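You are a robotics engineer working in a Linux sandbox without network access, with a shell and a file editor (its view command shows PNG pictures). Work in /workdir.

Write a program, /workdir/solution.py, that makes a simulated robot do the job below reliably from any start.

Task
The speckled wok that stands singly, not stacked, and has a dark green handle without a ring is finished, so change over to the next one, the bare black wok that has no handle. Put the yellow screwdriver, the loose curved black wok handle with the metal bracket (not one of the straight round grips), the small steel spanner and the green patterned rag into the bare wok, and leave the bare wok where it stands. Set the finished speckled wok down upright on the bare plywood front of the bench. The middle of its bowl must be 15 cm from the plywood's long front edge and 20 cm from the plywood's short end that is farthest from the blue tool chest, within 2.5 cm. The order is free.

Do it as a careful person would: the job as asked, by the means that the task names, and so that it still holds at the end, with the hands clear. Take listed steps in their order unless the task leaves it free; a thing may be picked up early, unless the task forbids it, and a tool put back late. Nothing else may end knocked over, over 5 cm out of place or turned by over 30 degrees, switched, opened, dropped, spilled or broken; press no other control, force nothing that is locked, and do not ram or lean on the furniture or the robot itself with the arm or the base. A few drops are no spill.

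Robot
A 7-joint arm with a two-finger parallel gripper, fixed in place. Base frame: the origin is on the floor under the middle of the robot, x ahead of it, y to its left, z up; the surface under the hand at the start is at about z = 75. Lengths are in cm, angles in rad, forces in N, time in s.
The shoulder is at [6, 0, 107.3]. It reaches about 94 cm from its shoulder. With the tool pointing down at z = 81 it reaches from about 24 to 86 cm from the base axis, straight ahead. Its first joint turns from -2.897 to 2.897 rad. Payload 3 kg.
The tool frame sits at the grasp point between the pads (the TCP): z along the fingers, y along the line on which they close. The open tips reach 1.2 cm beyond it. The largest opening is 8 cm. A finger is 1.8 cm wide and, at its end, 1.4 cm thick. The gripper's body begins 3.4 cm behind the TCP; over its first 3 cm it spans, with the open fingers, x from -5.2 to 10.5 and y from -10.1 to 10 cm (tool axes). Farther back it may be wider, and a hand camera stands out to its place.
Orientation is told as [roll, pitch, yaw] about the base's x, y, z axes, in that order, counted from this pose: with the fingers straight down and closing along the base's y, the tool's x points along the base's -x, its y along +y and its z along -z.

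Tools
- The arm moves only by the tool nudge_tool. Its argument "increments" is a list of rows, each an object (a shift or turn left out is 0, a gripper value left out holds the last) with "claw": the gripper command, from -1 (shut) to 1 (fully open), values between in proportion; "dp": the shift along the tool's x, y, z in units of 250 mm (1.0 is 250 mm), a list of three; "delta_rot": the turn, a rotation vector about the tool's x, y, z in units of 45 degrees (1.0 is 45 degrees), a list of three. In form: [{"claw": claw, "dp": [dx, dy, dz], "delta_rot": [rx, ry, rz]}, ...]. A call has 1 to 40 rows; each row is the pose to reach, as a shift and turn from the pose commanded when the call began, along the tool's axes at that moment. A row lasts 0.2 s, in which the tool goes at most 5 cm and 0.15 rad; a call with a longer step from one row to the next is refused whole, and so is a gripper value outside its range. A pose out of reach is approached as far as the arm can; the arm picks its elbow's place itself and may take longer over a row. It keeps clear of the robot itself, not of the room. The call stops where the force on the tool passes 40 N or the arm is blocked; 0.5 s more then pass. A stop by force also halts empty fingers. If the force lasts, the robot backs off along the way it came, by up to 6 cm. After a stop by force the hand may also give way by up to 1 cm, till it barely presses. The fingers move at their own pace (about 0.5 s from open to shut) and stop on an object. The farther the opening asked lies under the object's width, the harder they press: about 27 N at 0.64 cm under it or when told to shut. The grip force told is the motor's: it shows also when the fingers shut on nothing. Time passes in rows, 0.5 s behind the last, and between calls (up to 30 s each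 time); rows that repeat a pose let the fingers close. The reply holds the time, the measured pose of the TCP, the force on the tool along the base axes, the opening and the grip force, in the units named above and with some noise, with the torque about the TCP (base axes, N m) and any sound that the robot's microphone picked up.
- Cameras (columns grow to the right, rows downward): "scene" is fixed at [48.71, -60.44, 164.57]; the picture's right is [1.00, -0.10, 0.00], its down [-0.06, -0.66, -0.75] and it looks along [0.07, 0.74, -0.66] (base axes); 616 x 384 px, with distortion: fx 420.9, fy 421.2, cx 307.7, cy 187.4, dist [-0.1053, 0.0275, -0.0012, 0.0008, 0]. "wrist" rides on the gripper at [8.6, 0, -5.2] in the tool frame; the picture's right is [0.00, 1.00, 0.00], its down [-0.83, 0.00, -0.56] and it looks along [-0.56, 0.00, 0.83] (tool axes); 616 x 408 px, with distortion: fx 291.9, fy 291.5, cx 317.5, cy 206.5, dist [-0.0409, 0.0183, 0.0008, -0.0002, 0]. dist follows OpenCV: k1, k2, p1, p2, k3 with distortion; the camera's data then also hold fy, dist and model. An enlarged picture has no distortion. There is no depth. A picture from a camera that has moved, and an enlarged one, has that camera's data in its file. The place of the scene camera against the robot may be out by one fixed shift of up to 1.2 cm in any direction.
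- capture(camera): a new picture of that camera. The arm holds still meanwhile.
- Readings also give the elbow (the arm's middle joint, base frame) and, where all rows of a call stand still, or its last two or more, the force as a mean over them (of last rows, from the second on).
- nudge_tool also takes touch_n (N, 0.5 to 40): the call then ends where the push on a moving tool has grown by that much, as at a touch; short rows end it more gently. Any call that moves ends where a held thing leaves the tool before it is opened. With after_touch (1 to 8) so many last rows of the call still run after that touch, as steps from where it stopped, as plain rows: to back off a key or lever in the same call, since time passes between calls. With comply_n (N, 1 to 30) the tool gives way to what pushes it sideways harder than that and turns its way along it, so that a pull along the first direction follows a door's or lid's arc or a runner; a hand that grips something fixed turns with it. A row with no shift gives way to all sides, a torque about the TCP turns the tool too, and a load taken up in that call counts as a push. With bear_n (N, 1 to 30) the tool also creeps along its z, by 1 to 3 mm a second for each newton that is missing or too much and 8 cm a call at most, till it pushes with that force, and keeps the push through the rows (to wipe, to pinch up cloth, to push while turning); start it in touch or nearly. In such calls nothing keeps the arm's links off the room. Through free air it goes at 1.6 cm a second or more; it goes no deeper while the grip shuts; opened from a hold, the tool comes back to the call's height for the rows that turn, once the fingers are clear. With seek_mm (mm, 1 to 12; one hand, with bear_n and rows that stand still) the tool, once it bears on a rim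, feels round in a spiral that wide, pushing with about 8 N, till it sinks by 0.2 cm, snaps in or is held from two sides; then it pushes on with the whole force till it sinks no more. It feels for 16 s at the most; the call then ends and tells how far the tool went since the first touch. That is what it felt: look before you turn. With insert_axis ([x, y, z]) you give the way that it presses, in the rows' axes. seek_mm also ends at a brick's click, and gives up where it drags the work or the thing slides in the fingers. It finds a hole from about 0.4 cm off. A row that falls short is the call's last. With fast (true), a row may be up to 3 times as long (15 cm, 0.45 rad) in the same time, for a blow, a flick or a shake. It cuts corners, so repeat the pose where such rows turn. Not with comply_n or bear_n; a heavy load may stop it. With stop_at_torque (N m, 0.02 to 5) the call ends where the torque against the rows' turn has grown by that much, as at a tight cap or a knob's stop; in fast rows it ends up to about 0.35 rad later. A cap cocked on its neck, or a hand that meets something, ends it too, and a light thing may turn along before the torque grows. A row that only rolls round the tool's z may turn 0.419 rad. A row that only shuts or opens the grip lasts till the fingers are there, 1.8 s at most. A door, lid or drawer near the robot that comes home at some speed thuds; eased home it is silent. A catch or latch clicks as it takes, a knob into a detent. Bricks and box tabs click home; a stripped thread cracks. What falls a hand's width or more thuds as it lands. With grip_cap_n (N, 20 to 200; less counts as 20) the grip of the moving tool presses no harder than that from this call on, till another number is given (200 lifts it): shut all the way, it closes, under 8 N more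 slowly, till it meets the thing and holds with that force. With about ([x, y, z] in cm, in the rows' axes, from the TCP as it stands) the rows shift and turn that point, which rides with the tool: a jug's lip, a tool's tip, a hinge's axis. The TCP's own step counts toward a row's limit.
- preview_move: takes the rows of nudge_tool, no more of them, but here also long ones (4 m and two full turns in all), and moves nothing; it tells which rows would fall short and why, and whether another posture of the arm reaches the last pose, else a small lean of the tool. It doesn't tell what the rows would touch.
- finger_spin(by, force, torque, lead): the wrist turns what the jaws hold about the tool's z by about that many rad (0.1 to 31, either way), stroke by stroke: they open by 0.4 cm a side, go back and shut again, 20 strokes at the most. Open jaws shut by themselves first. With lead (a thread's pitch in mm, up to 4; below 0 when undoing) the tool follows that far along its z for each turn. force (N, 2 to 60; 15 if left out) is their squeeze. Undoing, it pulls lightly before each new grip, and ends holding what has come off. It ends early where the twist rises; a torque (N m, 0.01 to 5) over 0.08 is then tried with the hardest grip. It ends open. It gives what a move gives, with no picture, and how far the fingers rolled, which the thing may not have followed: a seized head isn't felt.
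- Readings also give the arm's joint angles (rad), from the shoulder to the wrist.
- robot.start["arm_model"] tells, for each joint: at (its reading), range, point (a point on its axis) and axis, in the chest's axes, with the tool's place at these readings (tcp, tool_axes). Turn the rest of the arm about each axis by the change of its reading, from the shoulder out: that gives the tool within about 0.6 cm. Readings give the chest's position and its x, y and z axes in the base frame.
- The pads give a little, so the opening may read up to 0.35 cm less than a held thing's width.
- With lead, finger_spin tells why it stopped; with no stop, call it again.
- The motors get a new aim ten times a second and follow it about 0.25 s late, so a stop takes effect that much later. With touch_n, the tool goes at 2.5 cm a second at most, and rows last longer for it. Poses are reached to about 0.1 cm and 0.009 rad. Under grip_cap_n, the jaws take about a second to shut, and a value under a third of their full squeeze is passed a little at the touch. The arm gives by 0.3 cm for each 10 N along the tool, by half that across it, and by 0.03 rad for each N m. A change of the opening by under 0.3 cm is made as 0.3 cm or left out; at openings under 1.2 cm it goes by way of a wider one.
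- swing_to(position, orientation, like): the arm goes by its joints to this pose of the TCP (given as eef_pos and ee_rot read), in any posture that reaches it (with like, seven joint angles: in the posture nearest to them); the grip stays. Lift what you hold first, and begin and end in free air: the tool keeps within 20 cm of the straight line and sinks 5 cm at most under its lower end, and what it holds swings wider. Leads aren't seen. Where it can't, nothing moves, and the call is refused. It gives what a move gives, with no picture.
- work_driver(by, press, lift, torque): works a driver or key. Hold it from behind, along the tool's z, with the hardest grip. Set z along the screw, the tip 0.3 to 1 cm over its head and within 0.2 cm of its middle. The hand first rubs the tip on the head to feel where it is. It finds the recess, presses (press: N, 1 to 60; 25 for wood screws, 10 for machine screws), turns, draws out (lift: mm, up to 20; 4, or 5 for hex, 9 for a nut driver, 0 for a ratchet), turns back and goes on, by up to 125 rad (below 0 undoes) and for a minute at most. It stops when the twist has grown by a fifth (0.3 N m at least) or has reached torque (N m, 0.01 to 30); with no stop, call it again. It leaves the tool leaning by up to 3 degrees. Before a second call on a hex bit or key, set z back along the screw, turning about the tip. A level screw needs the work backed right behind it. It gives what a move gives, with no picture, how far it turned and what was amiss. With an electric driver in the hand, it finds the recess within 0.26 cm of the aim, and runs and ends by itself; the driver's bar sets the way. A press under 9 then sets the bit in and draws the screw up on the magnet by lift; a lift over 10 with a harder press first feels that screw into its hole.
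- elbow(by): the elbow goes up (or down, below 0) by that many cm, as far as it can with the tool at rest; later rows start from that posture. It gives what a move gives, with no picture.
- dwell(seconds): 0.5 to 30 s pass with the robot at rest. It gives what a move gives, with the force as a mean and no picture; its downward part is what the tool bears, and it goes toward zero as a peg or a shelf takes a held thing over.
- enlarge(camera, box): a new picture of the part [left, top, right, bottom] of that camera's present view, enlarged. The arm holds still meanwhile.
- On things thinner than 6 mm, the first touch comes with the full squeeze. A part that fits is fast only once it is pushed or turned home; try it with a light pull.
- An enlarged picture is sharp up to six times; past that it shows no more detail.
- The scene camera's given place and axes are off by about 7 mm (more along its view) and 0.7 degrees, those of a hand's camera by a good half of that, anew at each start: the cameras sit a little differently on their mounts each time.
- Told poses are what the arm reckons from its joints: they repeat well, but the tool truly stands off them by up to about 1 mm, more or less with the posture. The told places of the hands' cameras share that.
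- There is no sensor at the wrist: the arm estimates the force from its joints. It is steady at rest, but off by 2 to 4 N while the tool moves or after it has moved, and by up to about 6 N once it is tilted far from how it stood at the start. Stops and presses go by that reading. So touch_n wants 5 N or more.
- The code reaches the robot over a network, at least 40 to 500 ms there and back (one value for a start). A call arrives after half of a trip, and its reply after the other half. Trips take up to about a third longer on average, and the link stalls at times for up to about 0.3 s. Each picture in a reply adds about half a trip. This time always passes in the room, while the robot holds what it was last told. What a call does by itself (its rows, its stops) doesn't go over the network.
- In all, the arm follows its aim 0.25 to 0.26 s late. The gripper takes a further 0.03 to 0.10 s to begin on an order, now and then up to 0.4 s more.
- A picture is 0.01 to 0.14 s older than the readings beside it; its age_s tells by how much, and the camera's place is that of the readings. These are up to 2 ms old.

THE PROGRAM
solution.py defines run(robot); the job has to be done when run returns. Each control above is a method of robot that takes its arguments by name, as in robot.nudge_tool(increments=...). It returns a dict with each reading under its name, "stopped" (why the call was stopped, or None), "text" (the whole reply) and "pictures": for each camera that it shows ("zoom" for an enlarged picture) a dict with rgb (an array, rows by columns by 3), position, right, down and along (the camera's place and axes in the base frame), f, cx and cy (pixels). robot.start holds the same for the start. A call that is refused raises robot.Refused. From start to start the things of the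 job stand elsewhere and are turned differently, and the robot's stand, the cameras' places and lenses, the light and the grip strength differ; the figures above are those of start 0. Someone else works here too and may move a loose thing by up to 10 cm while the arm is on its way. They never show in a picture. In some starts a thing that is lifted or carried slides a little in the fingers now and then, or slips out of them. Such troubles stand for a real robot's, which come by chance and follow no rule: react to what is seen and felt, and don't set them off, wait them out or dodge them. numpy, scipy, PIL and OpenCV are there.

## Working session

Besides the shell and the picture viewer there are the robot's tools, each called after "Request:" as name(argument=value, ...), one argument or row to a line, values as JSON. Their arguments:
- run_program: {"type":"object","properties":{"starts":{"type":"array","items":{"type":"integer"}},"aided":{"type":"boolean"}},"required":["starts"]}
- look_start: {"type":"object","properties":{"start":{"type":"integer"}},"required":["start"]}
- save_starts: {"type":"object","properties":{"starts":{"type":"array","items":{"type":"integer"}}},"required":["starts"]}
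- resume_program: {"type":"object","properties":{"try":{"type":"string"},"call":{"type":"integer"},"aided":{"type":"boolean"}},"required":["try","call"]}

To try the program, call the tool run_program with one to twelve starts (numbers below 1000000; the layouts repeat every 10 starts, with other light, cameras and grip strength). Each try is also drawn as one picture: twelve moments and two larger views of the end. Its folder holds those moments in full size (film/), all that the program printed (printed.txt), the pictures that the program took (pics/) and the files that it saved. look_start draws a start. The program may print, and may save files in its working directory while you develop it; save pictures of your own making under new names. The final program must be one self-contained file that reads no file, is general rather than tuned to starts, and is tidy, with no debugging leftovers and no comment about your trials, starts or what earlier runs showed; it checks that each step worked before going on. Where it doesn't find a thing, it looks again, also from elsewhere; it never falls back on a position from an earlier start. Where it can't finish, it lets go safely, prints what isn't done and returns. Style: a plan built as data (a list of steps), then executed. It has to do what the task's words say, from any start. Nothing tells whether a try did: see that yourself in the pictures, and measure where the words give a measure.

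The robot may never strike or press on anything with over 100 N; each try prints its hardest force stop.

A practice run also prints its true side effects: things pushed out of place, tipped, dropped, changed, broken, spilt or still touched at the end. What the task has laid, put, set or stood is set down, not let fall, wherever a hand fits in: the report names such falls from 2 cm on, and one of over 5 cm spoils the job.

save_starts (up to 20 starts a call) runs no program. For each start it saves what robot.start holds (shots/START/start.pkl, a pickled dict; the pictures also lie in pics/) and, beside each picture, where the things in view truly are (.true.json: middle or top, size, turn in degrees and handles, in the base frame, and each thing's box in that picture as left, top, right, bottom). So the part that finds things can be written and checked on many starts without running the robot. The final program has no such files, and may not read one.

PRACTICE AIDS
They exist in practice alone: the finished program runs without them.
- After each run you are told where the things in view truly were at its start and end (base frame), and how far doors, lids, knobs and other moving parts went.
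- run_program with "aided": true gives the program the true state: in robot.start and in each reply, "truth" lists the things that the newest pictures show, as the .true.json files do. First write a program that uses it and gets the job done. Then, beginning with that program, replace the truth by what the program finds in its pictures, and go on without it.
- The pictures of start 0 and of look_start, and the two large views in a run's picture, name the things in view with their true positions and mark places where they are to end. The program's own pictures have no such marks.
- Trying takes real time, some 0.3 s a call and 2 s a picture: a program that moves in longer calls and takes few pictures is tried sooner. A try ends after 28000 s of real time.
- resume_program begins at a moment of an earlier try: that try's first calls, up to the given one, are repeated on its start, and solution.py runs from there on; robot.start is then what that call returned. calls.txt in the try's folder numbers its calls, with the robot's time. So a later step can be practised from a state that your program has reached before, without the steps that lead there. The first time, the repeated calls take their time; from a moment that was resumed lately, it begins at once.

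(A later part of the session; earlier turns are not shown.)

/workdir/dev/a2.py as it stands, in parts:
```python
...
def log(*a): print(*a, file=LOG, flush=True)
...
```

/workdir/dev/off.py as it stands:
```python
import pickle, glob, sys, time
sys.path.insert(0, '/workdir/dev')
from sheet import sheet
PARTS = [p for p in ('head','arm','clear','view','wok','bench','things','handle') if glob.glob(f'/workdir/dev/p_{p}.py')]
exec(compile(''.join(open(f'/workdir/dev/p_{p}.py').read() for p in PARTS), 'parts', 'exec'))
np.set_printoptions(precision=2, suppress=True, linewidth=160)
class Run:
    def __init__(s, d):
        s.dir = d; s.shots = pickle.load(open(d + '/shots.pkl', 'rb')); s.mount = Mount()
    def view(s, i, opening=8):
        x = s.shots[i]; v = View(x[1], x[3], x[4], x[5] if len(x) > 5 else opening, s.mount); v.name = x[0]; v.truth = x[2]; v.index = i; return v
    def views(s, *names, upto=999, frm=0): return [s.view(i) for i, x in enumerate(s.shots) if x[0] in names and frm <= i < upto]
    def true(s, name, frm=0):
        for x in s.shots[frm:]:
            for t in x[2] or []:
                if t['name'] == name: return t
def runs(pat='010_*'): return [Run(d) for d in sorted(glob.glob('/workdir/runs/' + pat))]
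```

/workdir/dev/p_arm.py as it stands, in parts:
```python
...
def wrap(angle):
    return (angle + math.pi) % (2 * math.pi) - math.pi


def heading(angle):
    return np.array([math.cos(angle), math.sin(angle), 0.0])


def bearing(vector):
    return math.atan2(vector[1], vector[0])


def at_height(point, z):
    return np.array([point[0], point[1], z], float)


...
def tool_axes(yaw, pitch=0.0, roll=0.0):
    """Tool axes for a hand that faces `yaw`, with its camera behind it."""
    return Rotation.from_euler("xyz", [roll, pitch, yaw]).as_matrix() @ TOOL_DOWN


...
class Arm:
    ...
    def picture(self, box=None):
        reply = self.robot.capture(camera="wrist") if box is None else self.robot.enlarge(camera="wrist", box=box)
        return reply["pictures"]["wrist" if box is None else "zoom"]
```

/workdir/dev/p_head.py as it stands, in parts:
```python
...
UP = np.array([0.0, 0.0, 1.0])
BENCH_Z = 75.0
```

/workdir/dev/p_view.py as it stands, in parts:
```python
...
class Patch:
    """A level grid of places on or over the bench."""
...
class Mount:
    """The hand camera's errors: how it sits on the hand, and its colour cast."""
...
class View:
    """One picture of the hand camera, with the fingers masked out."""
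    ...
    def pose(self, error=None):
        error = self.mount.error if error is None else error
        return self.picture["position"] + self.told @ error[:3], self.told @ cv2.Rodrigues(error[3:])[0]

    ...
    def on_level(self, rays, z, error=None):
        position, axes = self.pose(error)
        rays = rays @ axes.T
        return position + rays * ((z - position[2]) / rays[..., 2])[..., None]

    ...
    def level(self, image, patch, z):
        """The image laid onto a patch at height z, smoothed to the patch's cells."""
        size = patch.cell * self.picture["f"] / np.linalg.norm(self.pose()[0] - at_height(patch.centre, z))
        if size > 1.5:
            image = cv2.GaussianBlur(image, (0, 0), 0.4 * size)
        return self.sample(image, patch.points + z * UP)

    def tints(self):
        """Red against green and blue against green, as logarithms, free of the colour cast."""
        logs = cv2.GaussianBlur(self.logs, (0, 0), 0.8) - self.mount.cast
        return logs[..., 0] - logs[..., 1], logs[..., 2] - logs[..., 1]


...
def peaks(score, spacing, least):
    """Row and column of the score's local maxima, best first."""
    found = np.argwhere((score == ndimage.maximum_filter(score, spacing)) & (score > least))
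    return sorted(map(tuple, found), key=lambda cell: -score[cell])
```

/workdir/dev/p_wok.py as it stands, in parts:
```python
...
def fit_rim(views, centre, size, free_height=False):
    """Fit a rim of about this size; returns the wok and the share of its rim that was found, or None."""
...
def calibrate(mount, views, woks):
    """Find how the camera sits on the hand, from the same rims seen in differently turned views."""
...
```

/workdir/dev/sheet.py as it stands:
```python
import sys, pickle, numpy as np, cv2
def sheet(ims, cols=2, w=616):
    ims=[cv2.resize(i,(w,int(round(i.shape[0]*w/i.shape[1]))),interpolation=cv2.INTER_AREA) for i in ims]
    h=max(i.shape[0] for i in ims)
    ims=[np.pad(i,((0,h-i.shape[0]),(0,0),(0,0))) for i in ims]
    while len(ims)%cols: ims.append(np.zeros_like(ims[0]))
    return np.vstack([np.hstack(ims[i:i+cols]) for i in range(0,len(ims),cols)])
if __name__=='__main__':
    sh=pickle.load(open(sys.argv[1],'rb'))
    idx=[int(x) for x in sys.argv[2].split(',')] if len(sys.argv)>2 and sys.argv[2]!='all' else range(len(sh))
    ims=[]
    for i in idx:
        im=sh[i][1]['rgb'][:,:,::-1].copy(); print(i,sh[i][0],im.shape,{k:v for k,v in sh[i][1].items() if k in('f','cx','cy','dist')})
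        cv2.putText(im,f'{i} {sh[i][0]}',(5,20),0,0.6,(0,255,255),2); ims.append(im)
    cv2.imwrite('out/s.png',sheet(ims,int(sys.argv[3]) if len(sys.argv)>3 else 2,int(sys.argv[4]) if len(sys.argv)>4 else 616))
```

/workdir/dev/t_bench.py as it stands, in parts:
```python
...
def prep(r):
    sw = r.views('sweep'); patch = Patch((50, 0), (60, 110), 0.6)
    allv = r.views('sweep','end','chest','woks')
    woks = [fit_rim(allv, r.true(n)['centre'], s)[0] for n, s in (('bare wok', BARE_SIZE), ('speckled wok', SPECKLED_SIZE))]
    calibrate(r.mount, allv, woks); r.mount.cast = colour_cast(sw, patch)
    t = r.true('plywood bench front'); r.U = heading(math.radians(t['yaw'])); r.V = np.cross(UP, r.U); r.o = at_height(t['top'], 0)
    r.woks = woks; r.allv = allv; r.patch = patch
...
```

View /workdir/out/s.png

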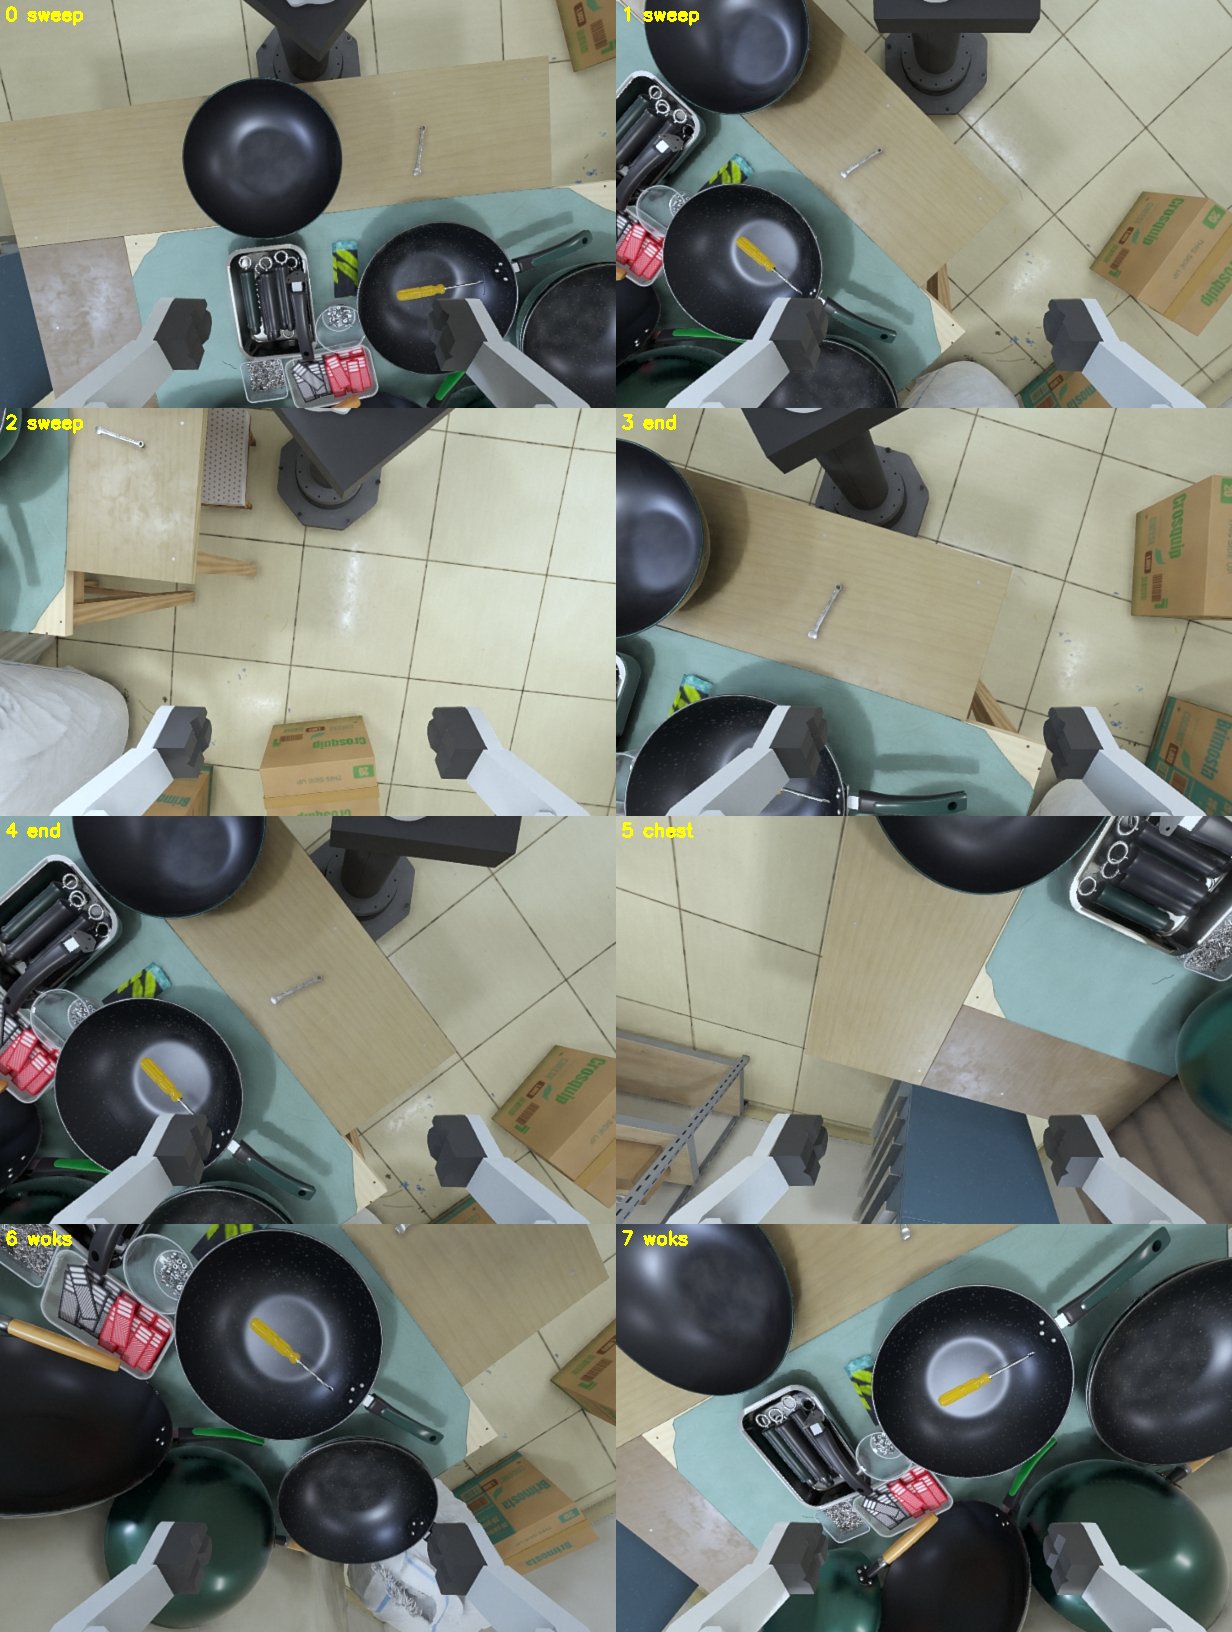

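```bash
cd /workdir && python3 dev/sheet.py runs/010_start2/shots.pkl 39,40,42,44,45,46,50,52,55,60 2 616
```

```text
39 wok handle (408, 616, 3) {'f': 291.9, 'cx': 317.5, 'cy': 206.5, 'dist': array([-0.0409,  0.0183,  0.0008, -0.0002,  0.    ])}
40 wok handlez (411, 616, 3) {'f': 546.0, 'cx': 308.8, 'cy': 290.7}
42 wok handlez (411, 616, 3) {'f': 546.0, 'cx': 308.8, 'cy': 290.7}
44 wok handlez (411, 616, 3) {'f': 546.0, 'cx': 308.8, 'cy': 290.7}
45 wok handle hover (408, 616, 3) {'f': 291.9, 'cx': 317.5, 'cy': 206.5, 'dist': array([-0.0409,  0.0183,  0.0008, -0.0002,  0.    ])}
46 wok handle pre (408, 616, 3) {'f': 291.9, 'cx': 317.5, 'cy': 206.5, 'dist': array([-0.0409,  0.0183,  0.0008, -0.0002,  0.    ])}
50 wok handle placed (408, 616, 3) {'f': 291.9, 'cx': 317.5, 'cy': 206.5, 'dist': array([-0.0409,  0.0183,  0.0008, -0.0002,  0.    ])}
52 patterned ragz (411, 616, 3) {'f': 546.0, 'cx': 308.8, 'cy': 290.7}
55 patterned rag hover (408, 616, 3) {'f': 291.9, 'cx': 317.5, 'cy': 206.5, 'dist': array([-0.0409,  0.0183,  0.0008, -0.0002,  0.    ])}
60 patterned rag placed (408, 616, 3) {'f': 291.9, 'cx': 317.5, 'cy': 206.5, 'dist': array([-0.0409,  0.0183,  0.0008, -0.0002,  0.    ])}
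```

View /workdir/out/s.png

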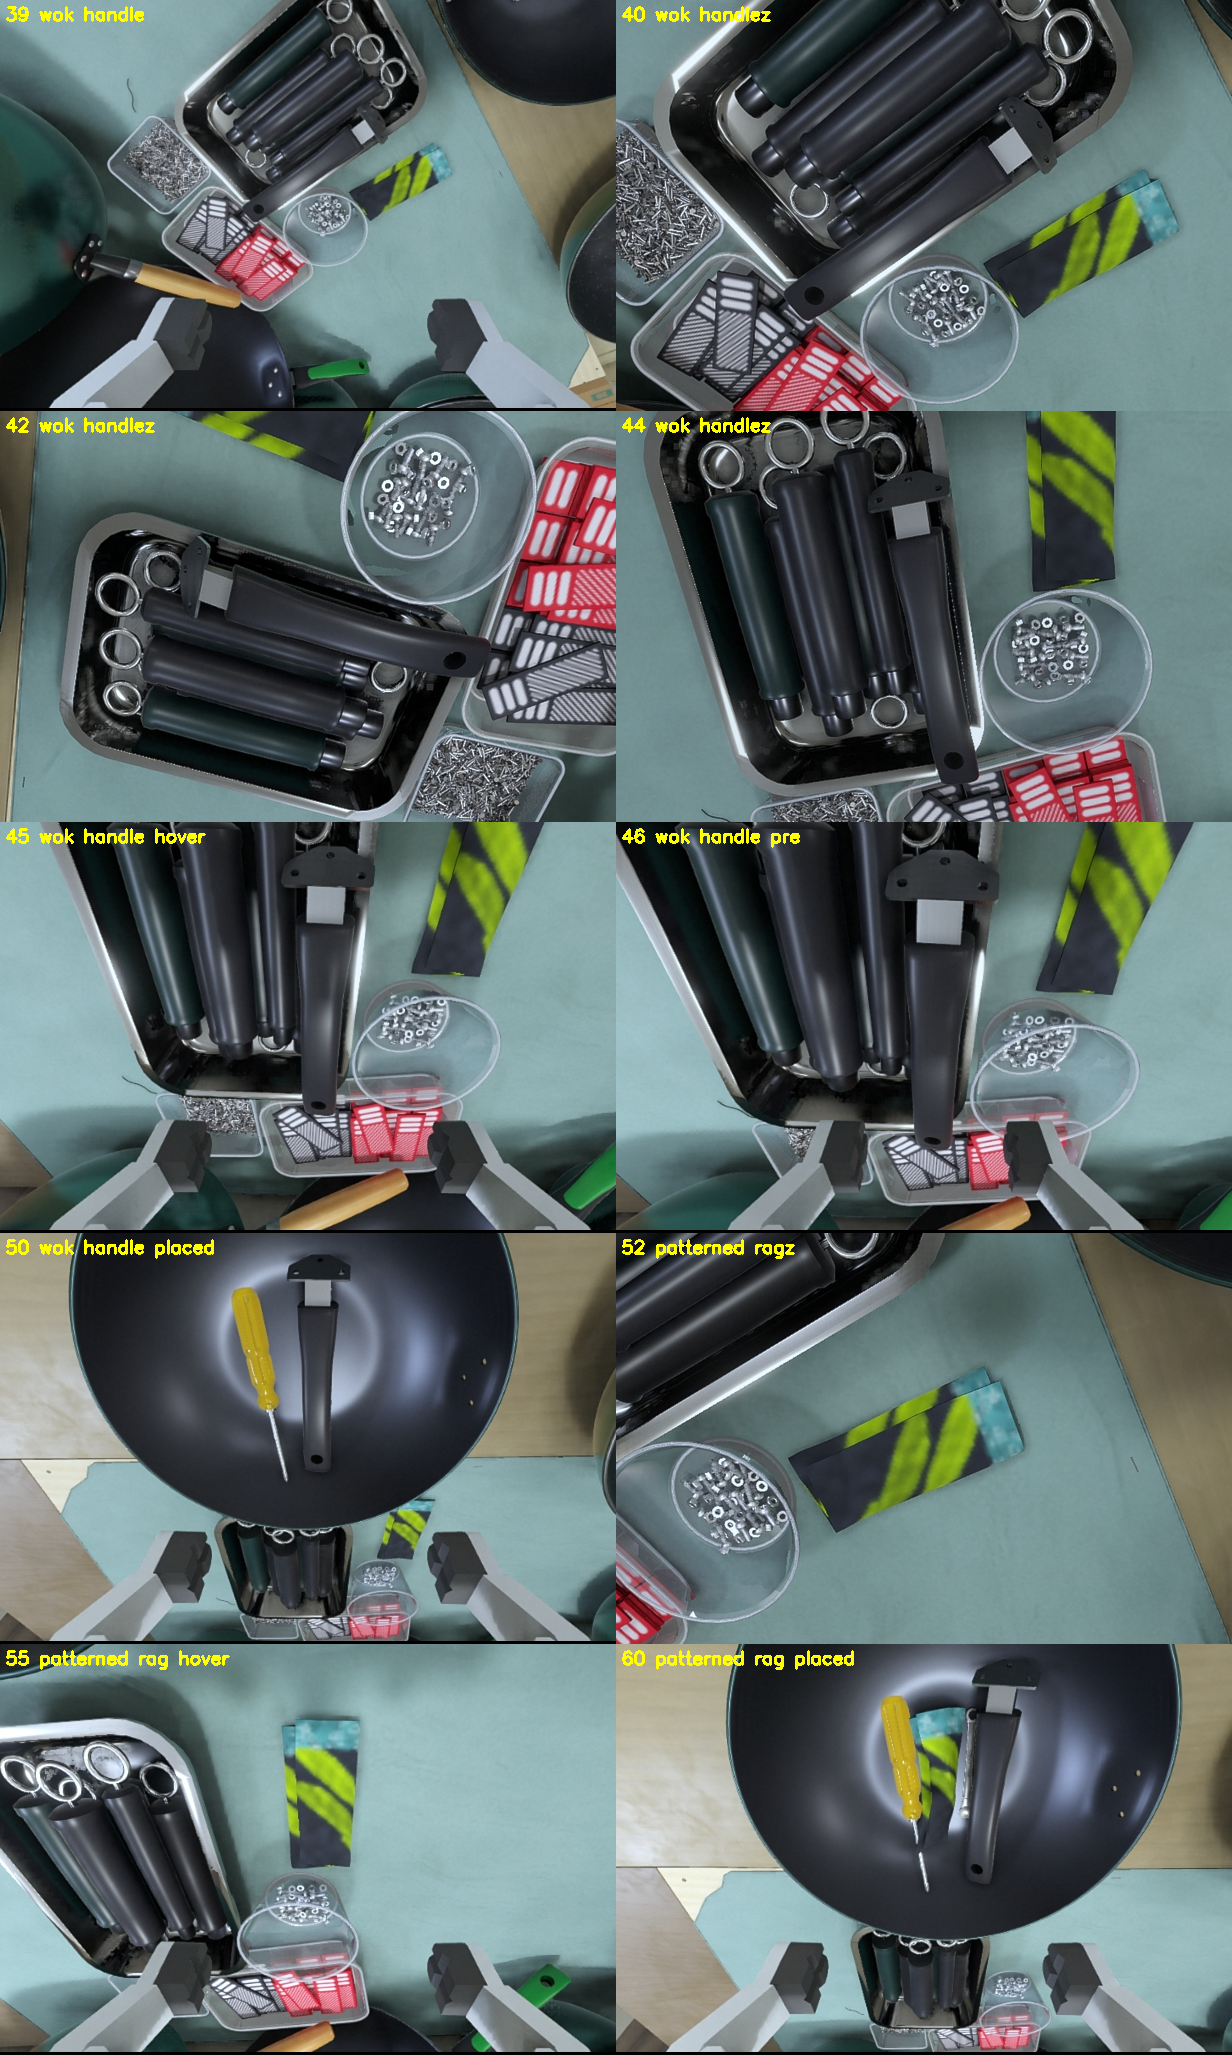

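```bash
cd /workdir/dev && cat > t_crop.py <<'E'
from t_bench import *
ims=[]
for r in runs():
    prep(r)
    for nm,thing,z in (('spannerz','spanner',75.4),('spanner pre','spanner',75.4),('spanner placed','spanner',75.8),('screwdriverz','screwdriver',77),('screwdriver placed','screwdriver',77)):
        v=r.views(nm)[-1]; t=r.true(thing,v.index)
        p=Patch(t['centre'],(11,6),0.07,math.radians(t['yaw']))
        im,seen=v.level(v.picture['rgb'][:,:,::-1].copy(),p,t['centre'][2])
        ims.append(im)
cv2.imwrite('../out/s.png',sheet(ims,5,315))
print(r.true('spanner'));print(r.true('screwdriver'));print(r.true('wok handle', 39));print(r.true('patterned rag'))
E
python3 t_crop.py
```

```text
{'name': 'spanner', 'centre': [44.8, -11.6, 75.2], 'size': [10.6, 1.6, 0.5], 'yaw': 98.0, 'tilt': 1, 'foot_top_z': [74.9, 75.6], 'handles': [[44.9, -11.5, 75.2]]}
{'name': 'screwdriver', 'centre': [65.0, -39.9, 77.3], 'size': [2.2, 2.2, 18.8], 'yaw': -39.0, 'tilt': 96, 'foot_top_z': [75.2, 79.4], 'handles': [[61.8, -43.8, 76.8]]}
{'name': 'wok handle', 'centre': [44.7, -62.3, 80.2], 'size': [18.9, 4.7, 6.0], 'yaw': 137.0, 'tilt': 14, 'foot_top_z': [75.1, 85.3], 'handles': [[45.2, -63.1, 81.8]]}
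{'name': 'patterned rag', 'centre': [46.6, -49.7, 75.2], 'corners': [[52.8, -52.6, 75.5], [44.3, -43.0, 75.1], [40.4, -46.9, 75.1], [48.9, -56.5, 75.1]], 'top_z': 75.5, 'own_corners': [[40.8, -45.9, 75.5], [43.8, -43.8, 75.3], [52.0, -53.2, 75.3], [49.0, -55.4, 75.5]], 'lies_open': 0.41}
```

View /workdir/out/s.png

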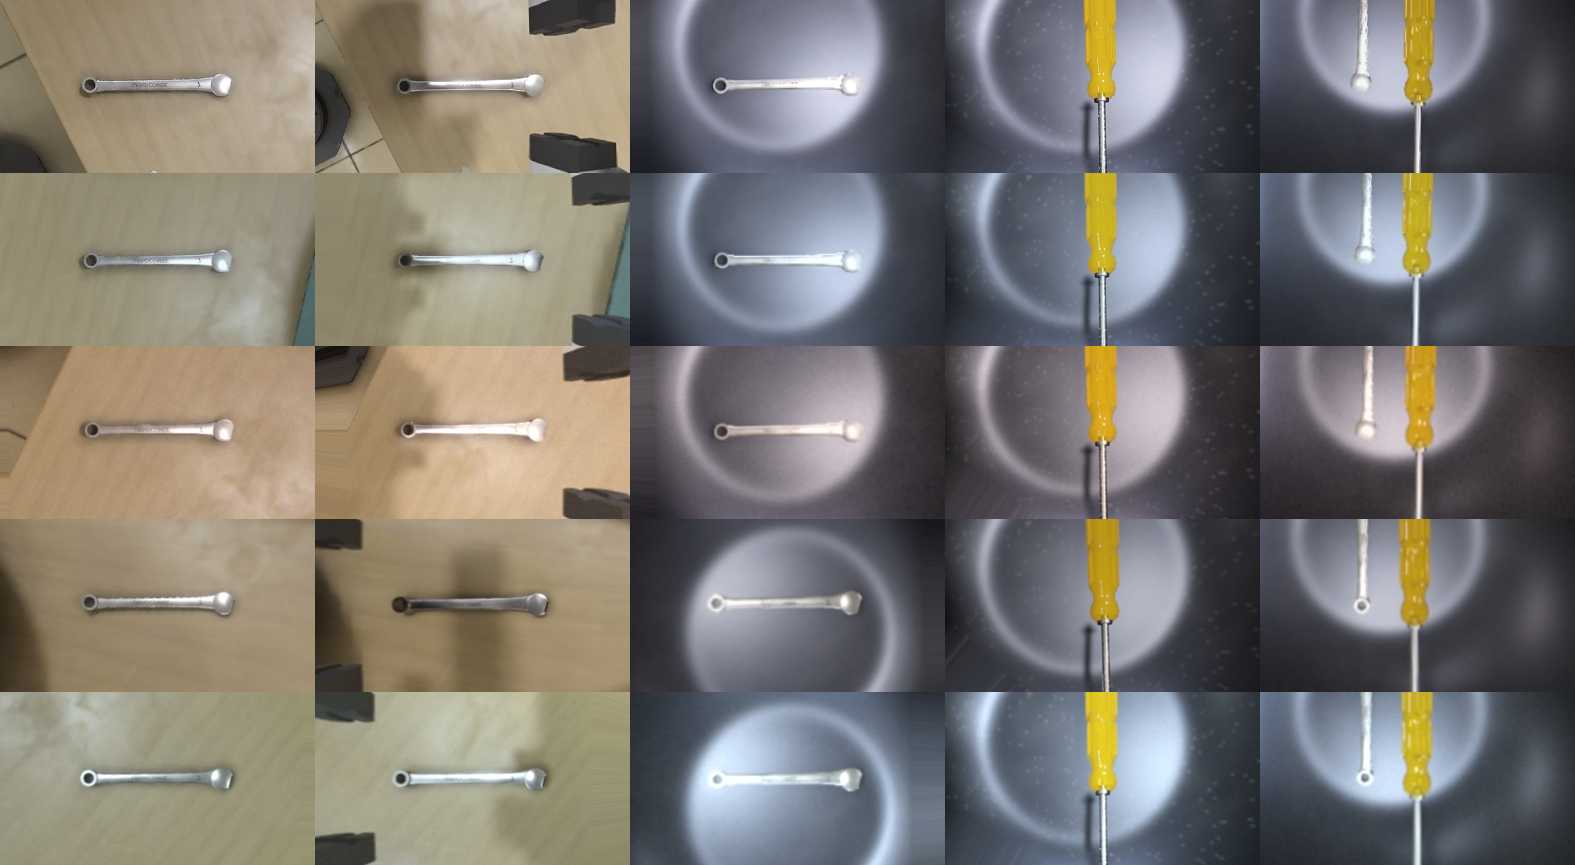

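```bash
cd /workdir/dev && cat > t_h.py <<'E'
from t_bench import *
r=runs()[0]; prep(r)
ims=[]
vs=r.views('wok handlez')+r.views('wok handle pre')
t=r.true('wok handle',vs[0].index); print(t, vs[0].truth and [x for x in vs[0].truth if x['name']=='wok handle'])
for v in vs:
    p=Patch(t['centre'],(12,3.6),0.02,math.radians(t['yaw']))
    im,seen=v.level(v.picture['rgb'][:,:,::-1].copy(),p,82.0)
    im=(255*(im/255.)**0.6).astype(np.uint8)
    for x in range(-12,13):
        cv2.line(im,(600+x*50,0),(600+x*50,12),(0,255,255),1); cv2.putText(im,str(x),(600+x*50-8,28),0,0.45,(0,255,255),1)
        for y in range(-3,4): cv2.circle(im,(600+x*50,180+50*y),1,(0,255,255),-1)
    e=v.pose()[0]-at_height(t['centre'],82); print(e@p.along,e@p.across,e[2])
    ims.append(im)
cv2.imwrite('../out/s.png',sheet(ims,1,1201))
E
python3 t_h.py
```

```text
{'name': 'wok handle', 'centre': [65.8, 48.2, 80.2], 'size': [18.9, 4.7, 6.0], 'yaw': -133.0, 'tilt': 14, 'foot_top_z': [75.1, 85.3], 'handles': [[66.7, 48.8, 81.8]]} [{'name': 'wok handle', 'centre': [65.8, 48.2, 80.2], 'size': [18.9, 4.7, 6.0], 'yaw': -133.0, 'tilt': 14, 'foot_top_z': [75.1, 85.3], 'handles': [[66.7, 48.8, 81.8]]}]
7.410966734489435 8.198027919030547 30.161514212329877
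4.405468208866547 -9.038539089026402 30.12092758386298
11.470873984994888 -1.4409706984006518 30.017872586580296
10.401283709623872 0.17441554832062403 11.679342032992878
```

View /workdir/out/s.png

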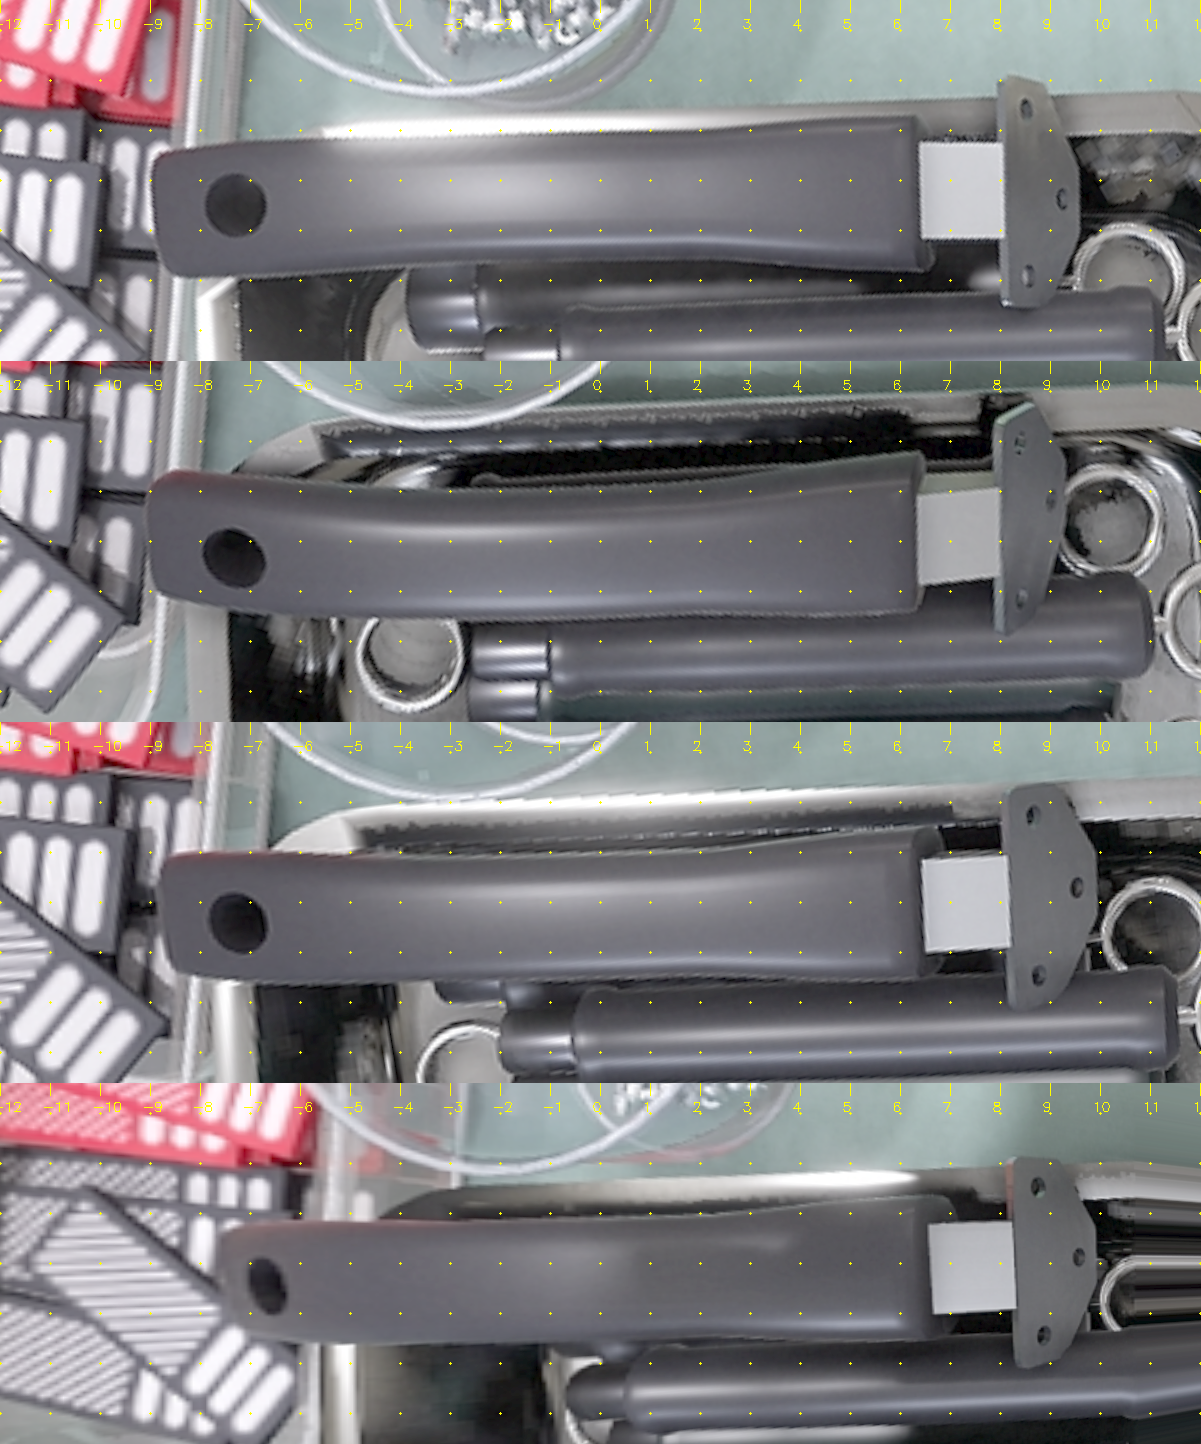

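```bash
cd /workdir/dev && cat > t_cast.py <<'E'
from t_bench import *
def ft(v):
    m=(ndimage.binary_erosion(v.free<0.5,iterations=6))
    L=v.logs[m]; g=v.grey[m]; L=L[(g>np.percentile(g,60))&(L.max(axis=1)<np.log(250+12))]
    return np.median(L-L[:,1:2],axis=0)[[0,2]], np.median(g)
for r in runs():
    prep(r)
    print(r.dir[-7:], r.mount.cast[[0,2]], np.median([ft(v)[0] for v in r.allv],axis=0), np.std([ft(v)[0] for v in r.allv],axis=0), [round(float(np.median(v.grey)),1) for v in r.allv])
for i in range(20):
    s=pickle.load(open(f'../shots/{i}/start.pkl','rb'))
    roll,pitch,yaw=s['ee_rot']
    v=View(s['pictures']['wrist'],np.array(s['eef_pos']),tool_axes(yaw,pitch,roll),8,Mount())
    print(i,*ft(v), round(float(np.median(v.grey)),2))
E
python3 t_cast.py
```

```text
_start1 [-0.    0.03] [-0.01  0.01] [0.01 0.01] [5.1, 5.1, 5.1, 5.1, 5.0, 5.1, 4.8, 4.4]
_start2 [-0.05  0.04] [-0.06  0.05] [0.01 0.01] [5.0, 5.0, 5.3, 5.1, 4.9, 5.1, 4.7, 4.5]
_start4 [ 0.07 -0.02] [ 0.06 -0.02] [0.01 0.02] [5.1, 5.1, 5.1, 5.1, 5.0, 5.1, 4.8, 4.5]
_start6 [0.01 0.  ] [ 0.01 -0.01] [0.01 0.01] [5.1, 5.0, 4.9, 4.9, 4.9, 4.7, 4.4]
_start7 [-0.03  0.01] [-0.08  0.02] [0.01 0.02] [5.1, 5.1, 5.2, 5.1, 5.1, 5.1, 4.8, 4.4]
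0 [-0.03  0.02] 4.7791233 4.8
1 [ 0. -0.] 4.962845 4.97
2 [-0.06  0.05] 4.934474 4.81
3 [ 0.   -0.02] 4.7763186 4.82
4 [ 0.07 -0.03] 5.0172796 5.06
5 [ 0.03 -0.01] 4.9416423 4.99
6 [ 0.02 -0.02] 4.9698133 4.93
7 [-0.08  0.03] 5.143611 5.18
8 [-0.02  0.  ] 4.955827 4.77
9 [ 0.01 -0.01] 4.608498 4.97
10 [-0.03 -0.02] 5.0834727 5.0
11 [-0.03  0.02] 4.6974454 4.9
12 [ 0.02 -0.  ] 5.1377573 5.13
13 [0. 0.] 4.8726497 5.02
14 [0.01 0.07] 4.9003243 4.9
15 [ 0.05 -0.03] 5.2021737 5.09
16 [-0.01 -0.01] 4.9904327 4.84
17 [-0.05  0.03] 4.919981 4.86
18 [-0.03 -0.02] 4.6018314 4.67
19 [ 0.02 -0.03] 5.1298985 5.06
```

```bash
cd /workdir/dev && python3 - <<'E'
s=open('p_view.py').read()
s=s.replace('''    def tints(self):
        """Red against green and blue against green, as logarithms, free of the colour cast."""
        logs = cv2.GaussianBlur(self.logs, (0, 0), 0.8) - self.mount.cast
        return logs[..., 0] - logs[..., 1], logs[..., 2] - logs[..., 1]
''','''    def colours(self):
        """Red against green, blue against green and brightness, as logarithms, free of the colour cast."""
        logs = cv2.GaussianBlur(self.logs, (0, 0), 0.8) - self.mount.cast
        return np.dstack([logs[..., 0] - logs[..., 1], logs[..., 2] - logs[..., 1], self.grey])

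    def cast(self):
        """The colour cast, as it shows on the grey fingers."""
        fingers = ndimage.binary_erosion(self.free < 0.5, iterations=6)
        logs = self.logs[fingers & (self.grey >= np.percentile(self.grey[fingers], 60))]
        return np.median(logs - logs[:, 1:2], axis=0)
''')
open('p_view.py','w').write(s)
E
cat > p_bench.py <<'E'


# --------------------------------------------------------------------- bench

MAT_TINT = np.array([-0.16, -0.02])
PLYWOOD_TINT = np.array([0.07, -0.18])


def bench_masks(view, patch):
    """Where this view shows the green mat, and where bare wood."""
    colours, seen = view.level(view.colours(), patch, BENCH_Z)
    seen &= colours[..., 2] > 4.0
    return [seen & (np.linalg.norm(colours[..., :2] - tint, axis=2) < 0.13) for tint in (MAT_TINT, PLYWOOD_TINT)]


def find_seam(views, patch):
    """The line where the plywood meets the mat: a point on it, and the way to the bench's back."""
    points, mats = [], []
    for view in views:
        mat, wood = (ndimage.binary_opening(mask, iterations=2) for mask in bench_masks(view, patch))
        points.append(patch.points[ndimage.binary_dilation(mat, iterations=2)
                                   & ndimage.binary_dilation(wood, iterations=2)])
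        mats.append(patch.points[mat])
    points, mats = np.vstack(points), np.vstack(mats)
    if len(points) < 100:
        return None
    best = (0, 0.0, 0.0)
    for angle in np.arange(0, math.pi, 0.01):
        offsets = np.sort(points @ heading(angle))
        counts = np.searchsorted(offsets, offsets + 2.0) - np.arange(len(offsets))
        best = max(best, (counts.max(), angle, offsets[counts.argmax()] + 1.0))
    on_line = points[np.abs(points @ heading(best[1]) - best[2]) < 1.5]
    middle = on_line.mean(axis=0)
    along = np.linalg.svd(on_line - middle, full_matrices=False)[2][0]
    if np.ptp(on_line @ along) < 30:
        return None
    back = np.cross(UP, along)
    return middle, back * np.sign(np.median((mats - middle) @ back))


def chest_side(views, seam, along):
    """Whether the blue tool chest stands that way along the bench (1) or the other way (-1); None if unseen."""
    offsets = []
    for view in views:
        red, blue, _ = cv2.split(cv2.blur(view.colours(), (5, 5)))
        painted = ndimage.binary_erosion((red < -0.14) & (blue > 0.08) & (view.free > 0.5), iterations=6)
        rays = view.rays(np.argwhere(painted)[:, ::-1])
        offsets.append((view.on_level(rays, BENCH_Z) - seam) @ along)
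    offsets = np.concatenate(offsets)
    ahead, behind = (offsets > 35).sum(), (offsets < -35).sum()
    return None if max(ahead, behind) < 300 + 4 * min(ahead, behind) else 1 if ahead > behind else -1


def hidden_by(woks, view, points):
    """Which of these places on the bench lie behind a wok's bowl."""
    eye, hidden = view.pose()[0], np.zeros(points.shape[:-1], bool)
    for wok in woks:
        for share, rise in ((1.03, 1.0), (0.86, 0.56), (0.6, 0.15)):
            crossing = points + (eye - points) * (wok.depth * rise / (eye[2] - BENCH_Z))
            hidden |= np.linalg.norm(crossing[..., :2] - wok.centre[:2], axis=-1) < wok.radius * share
    return hidden


def find_edge(views, woks, start, outward, reach, width):
    """How far from `start` the plywood ends in this direction: the first straight step that all views agree on."""
    patch = Patch(start + outward * reach / 2, (reach / 2, width / 2), 0.2, bearing(outward))
    steps, counts = np.zeros(patch.shape[1]), np.zeros(patch.shape[1])
    for view in views:
        colours, seen = view.level(view.colours(), patch, BENCH_Z)
        seen &= ~hidden_by(woks, view, patch.points + BENCH_Z * UP)
        seen = ndimage.binary_erosion(seen, np.ones((5, 11)))
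        colours = cv2.blur(colours, (1, 9)) * np.array([3.0, 3.0, 1.0], np.float32)
        near = np.roll(colours, -2, axis=1) - np.roll(colours, 2, axis=1)
        far = np.roll(colours, -5, axis=1) - np.roll(colours, 5, axis=1)
        sharp = np.linalg.norm(near, axis=2) - 0.7 * np.linalg.norm(far - near, axis=2)
        steps += (np.clip(sharp / 0.08, 0, 1) * seen).sum(axis=0)
        counts += seen.sum(axis=0)
    share = ndimage.gaussian_filter1d(steps / np.maximum(counts, 60), 0.8)
    found = peaks(share, 11, max(0.5, 0.8 * share.max()))
    return min(found)[0] * patch.cell if found else None
E
cat > t_bench.py <<'E'
from off import *
def prep(r):
    sw = r.views('sweep'); patch = Patch((50, 0), (60, 110), 0.6)
    allv = r.views('sweep','end','chest','woks')
    woks = [fit_rim(allv, r.true(n)['centre'], s)[0] for n, s in (('bare wok', BARE_SIZE), ('speckled wok', SPECKLED_SIZE))]
    calibrate(r.mount, allv, woks); r.mount.cast = np.median([v.cast() for v in sw], axis=0)
    t = r.true('plywood bench front'); r.U = heading(math.radians(t['yaw'])); r.V = np.cross(UP, r.U); r.o = at_height(t['top'], 0)
    r.woks = woks; r.allv = allv; r.patch = patch
if __name__ == '__main__':
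  ims = []
  for r in runs():
    prep(r)
    m, back = find_seam(r.allv, r.patch); along = np.cross(back, UP); foot = m - (m @ along) * along
    print(r.dir[-7:], r.mount.cast, 'seam v', round((m - r.o) @ r.V, 2), 'angle', round(math.degrees(wrap(bearing(back) - bearing(r.V))), 2), chest_side(r.allv, foot, along), chest_side(r.views('sweep'), foot, along))
    for v in r.views('chest'):
        red, blue, _ = cv2.split(cv2.blur(v.colours(), (5, 5))); p=ndimage.binary_erosion((red < -0.14) & (blue > 0.08) & (v.free > 0.5), iterations=6); print('  blue', p.sum(), np.median(red[p]), np.median(blue[p]))
    print('  others', [int(ndimage.binary_erosion((lambda c:(c[...,0] < -0.14) & (c[...,1] > 0.08))(cv2.blur(v.colours(), (5, 5))) & (v.free > 0.5), iterations=6).sum()) for v in r.allv])
    s = foot - 13*back
    d = find_edge(r.allv, r.woks, s, -along, 80, 22); end = s - d*along
    s2 = end + 20*along; d2 = find_edge(r.allv, r.woks, s2, -back, 35, 34); goal = s2 - (d2 - 15)*back
    print('  goal', (goal - r.o) @ r.U, (goal - r.o) @ r.V)
E
python3 t_bench.py
```

```text
_start1 [-0.    0.    0.01] seam v 13.85 angle 0.29 1 1
  blue 12962 -0.20053855 0.15915656
  others [1342, 668, 0, 0, 0, 13383, 0, 2955]
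  goal -40.12299326131512 0.9578498197396503
_start2 [-0.06  0.    0.05] seam v 13.83 angle 0.33 1 1
  blue 13085 -0.19490892 0.12662342
  others [2940, 0, 0, 0, 0, 13071, 0, 2896]
  goal -40.310129274270466 0.9771118594153144
_start4 [ 0.07  0.   -0.03] seam v 13.88 angle 0.13 1 1
  blue 13306 -0.19322366 0.13720879
  others [330, 372, 0, 0, 0, 13203, 0, 2536]
  goal -40.00863453461469 0.8441234105486
_start6 [ 0.01  0.   -0.01] seam v 14.11 angle 0.49 1 1
  blue 12497 -0.20621185 0.15513346
  others [1639, 1423, 0, 0, 13202, 0, 1042]
  goal -40.66821635018002 1.137560290697427
_start7 [-0.08  0.    0.03] seam v 13.87 angle 0.32 1 1
  blue 13625 -0.20082144 0.12612362
  others [961, 0, 0, 0, 0, 13496, 0, 3428]
  goal -40.321906308641935 0.8088642984775002
```

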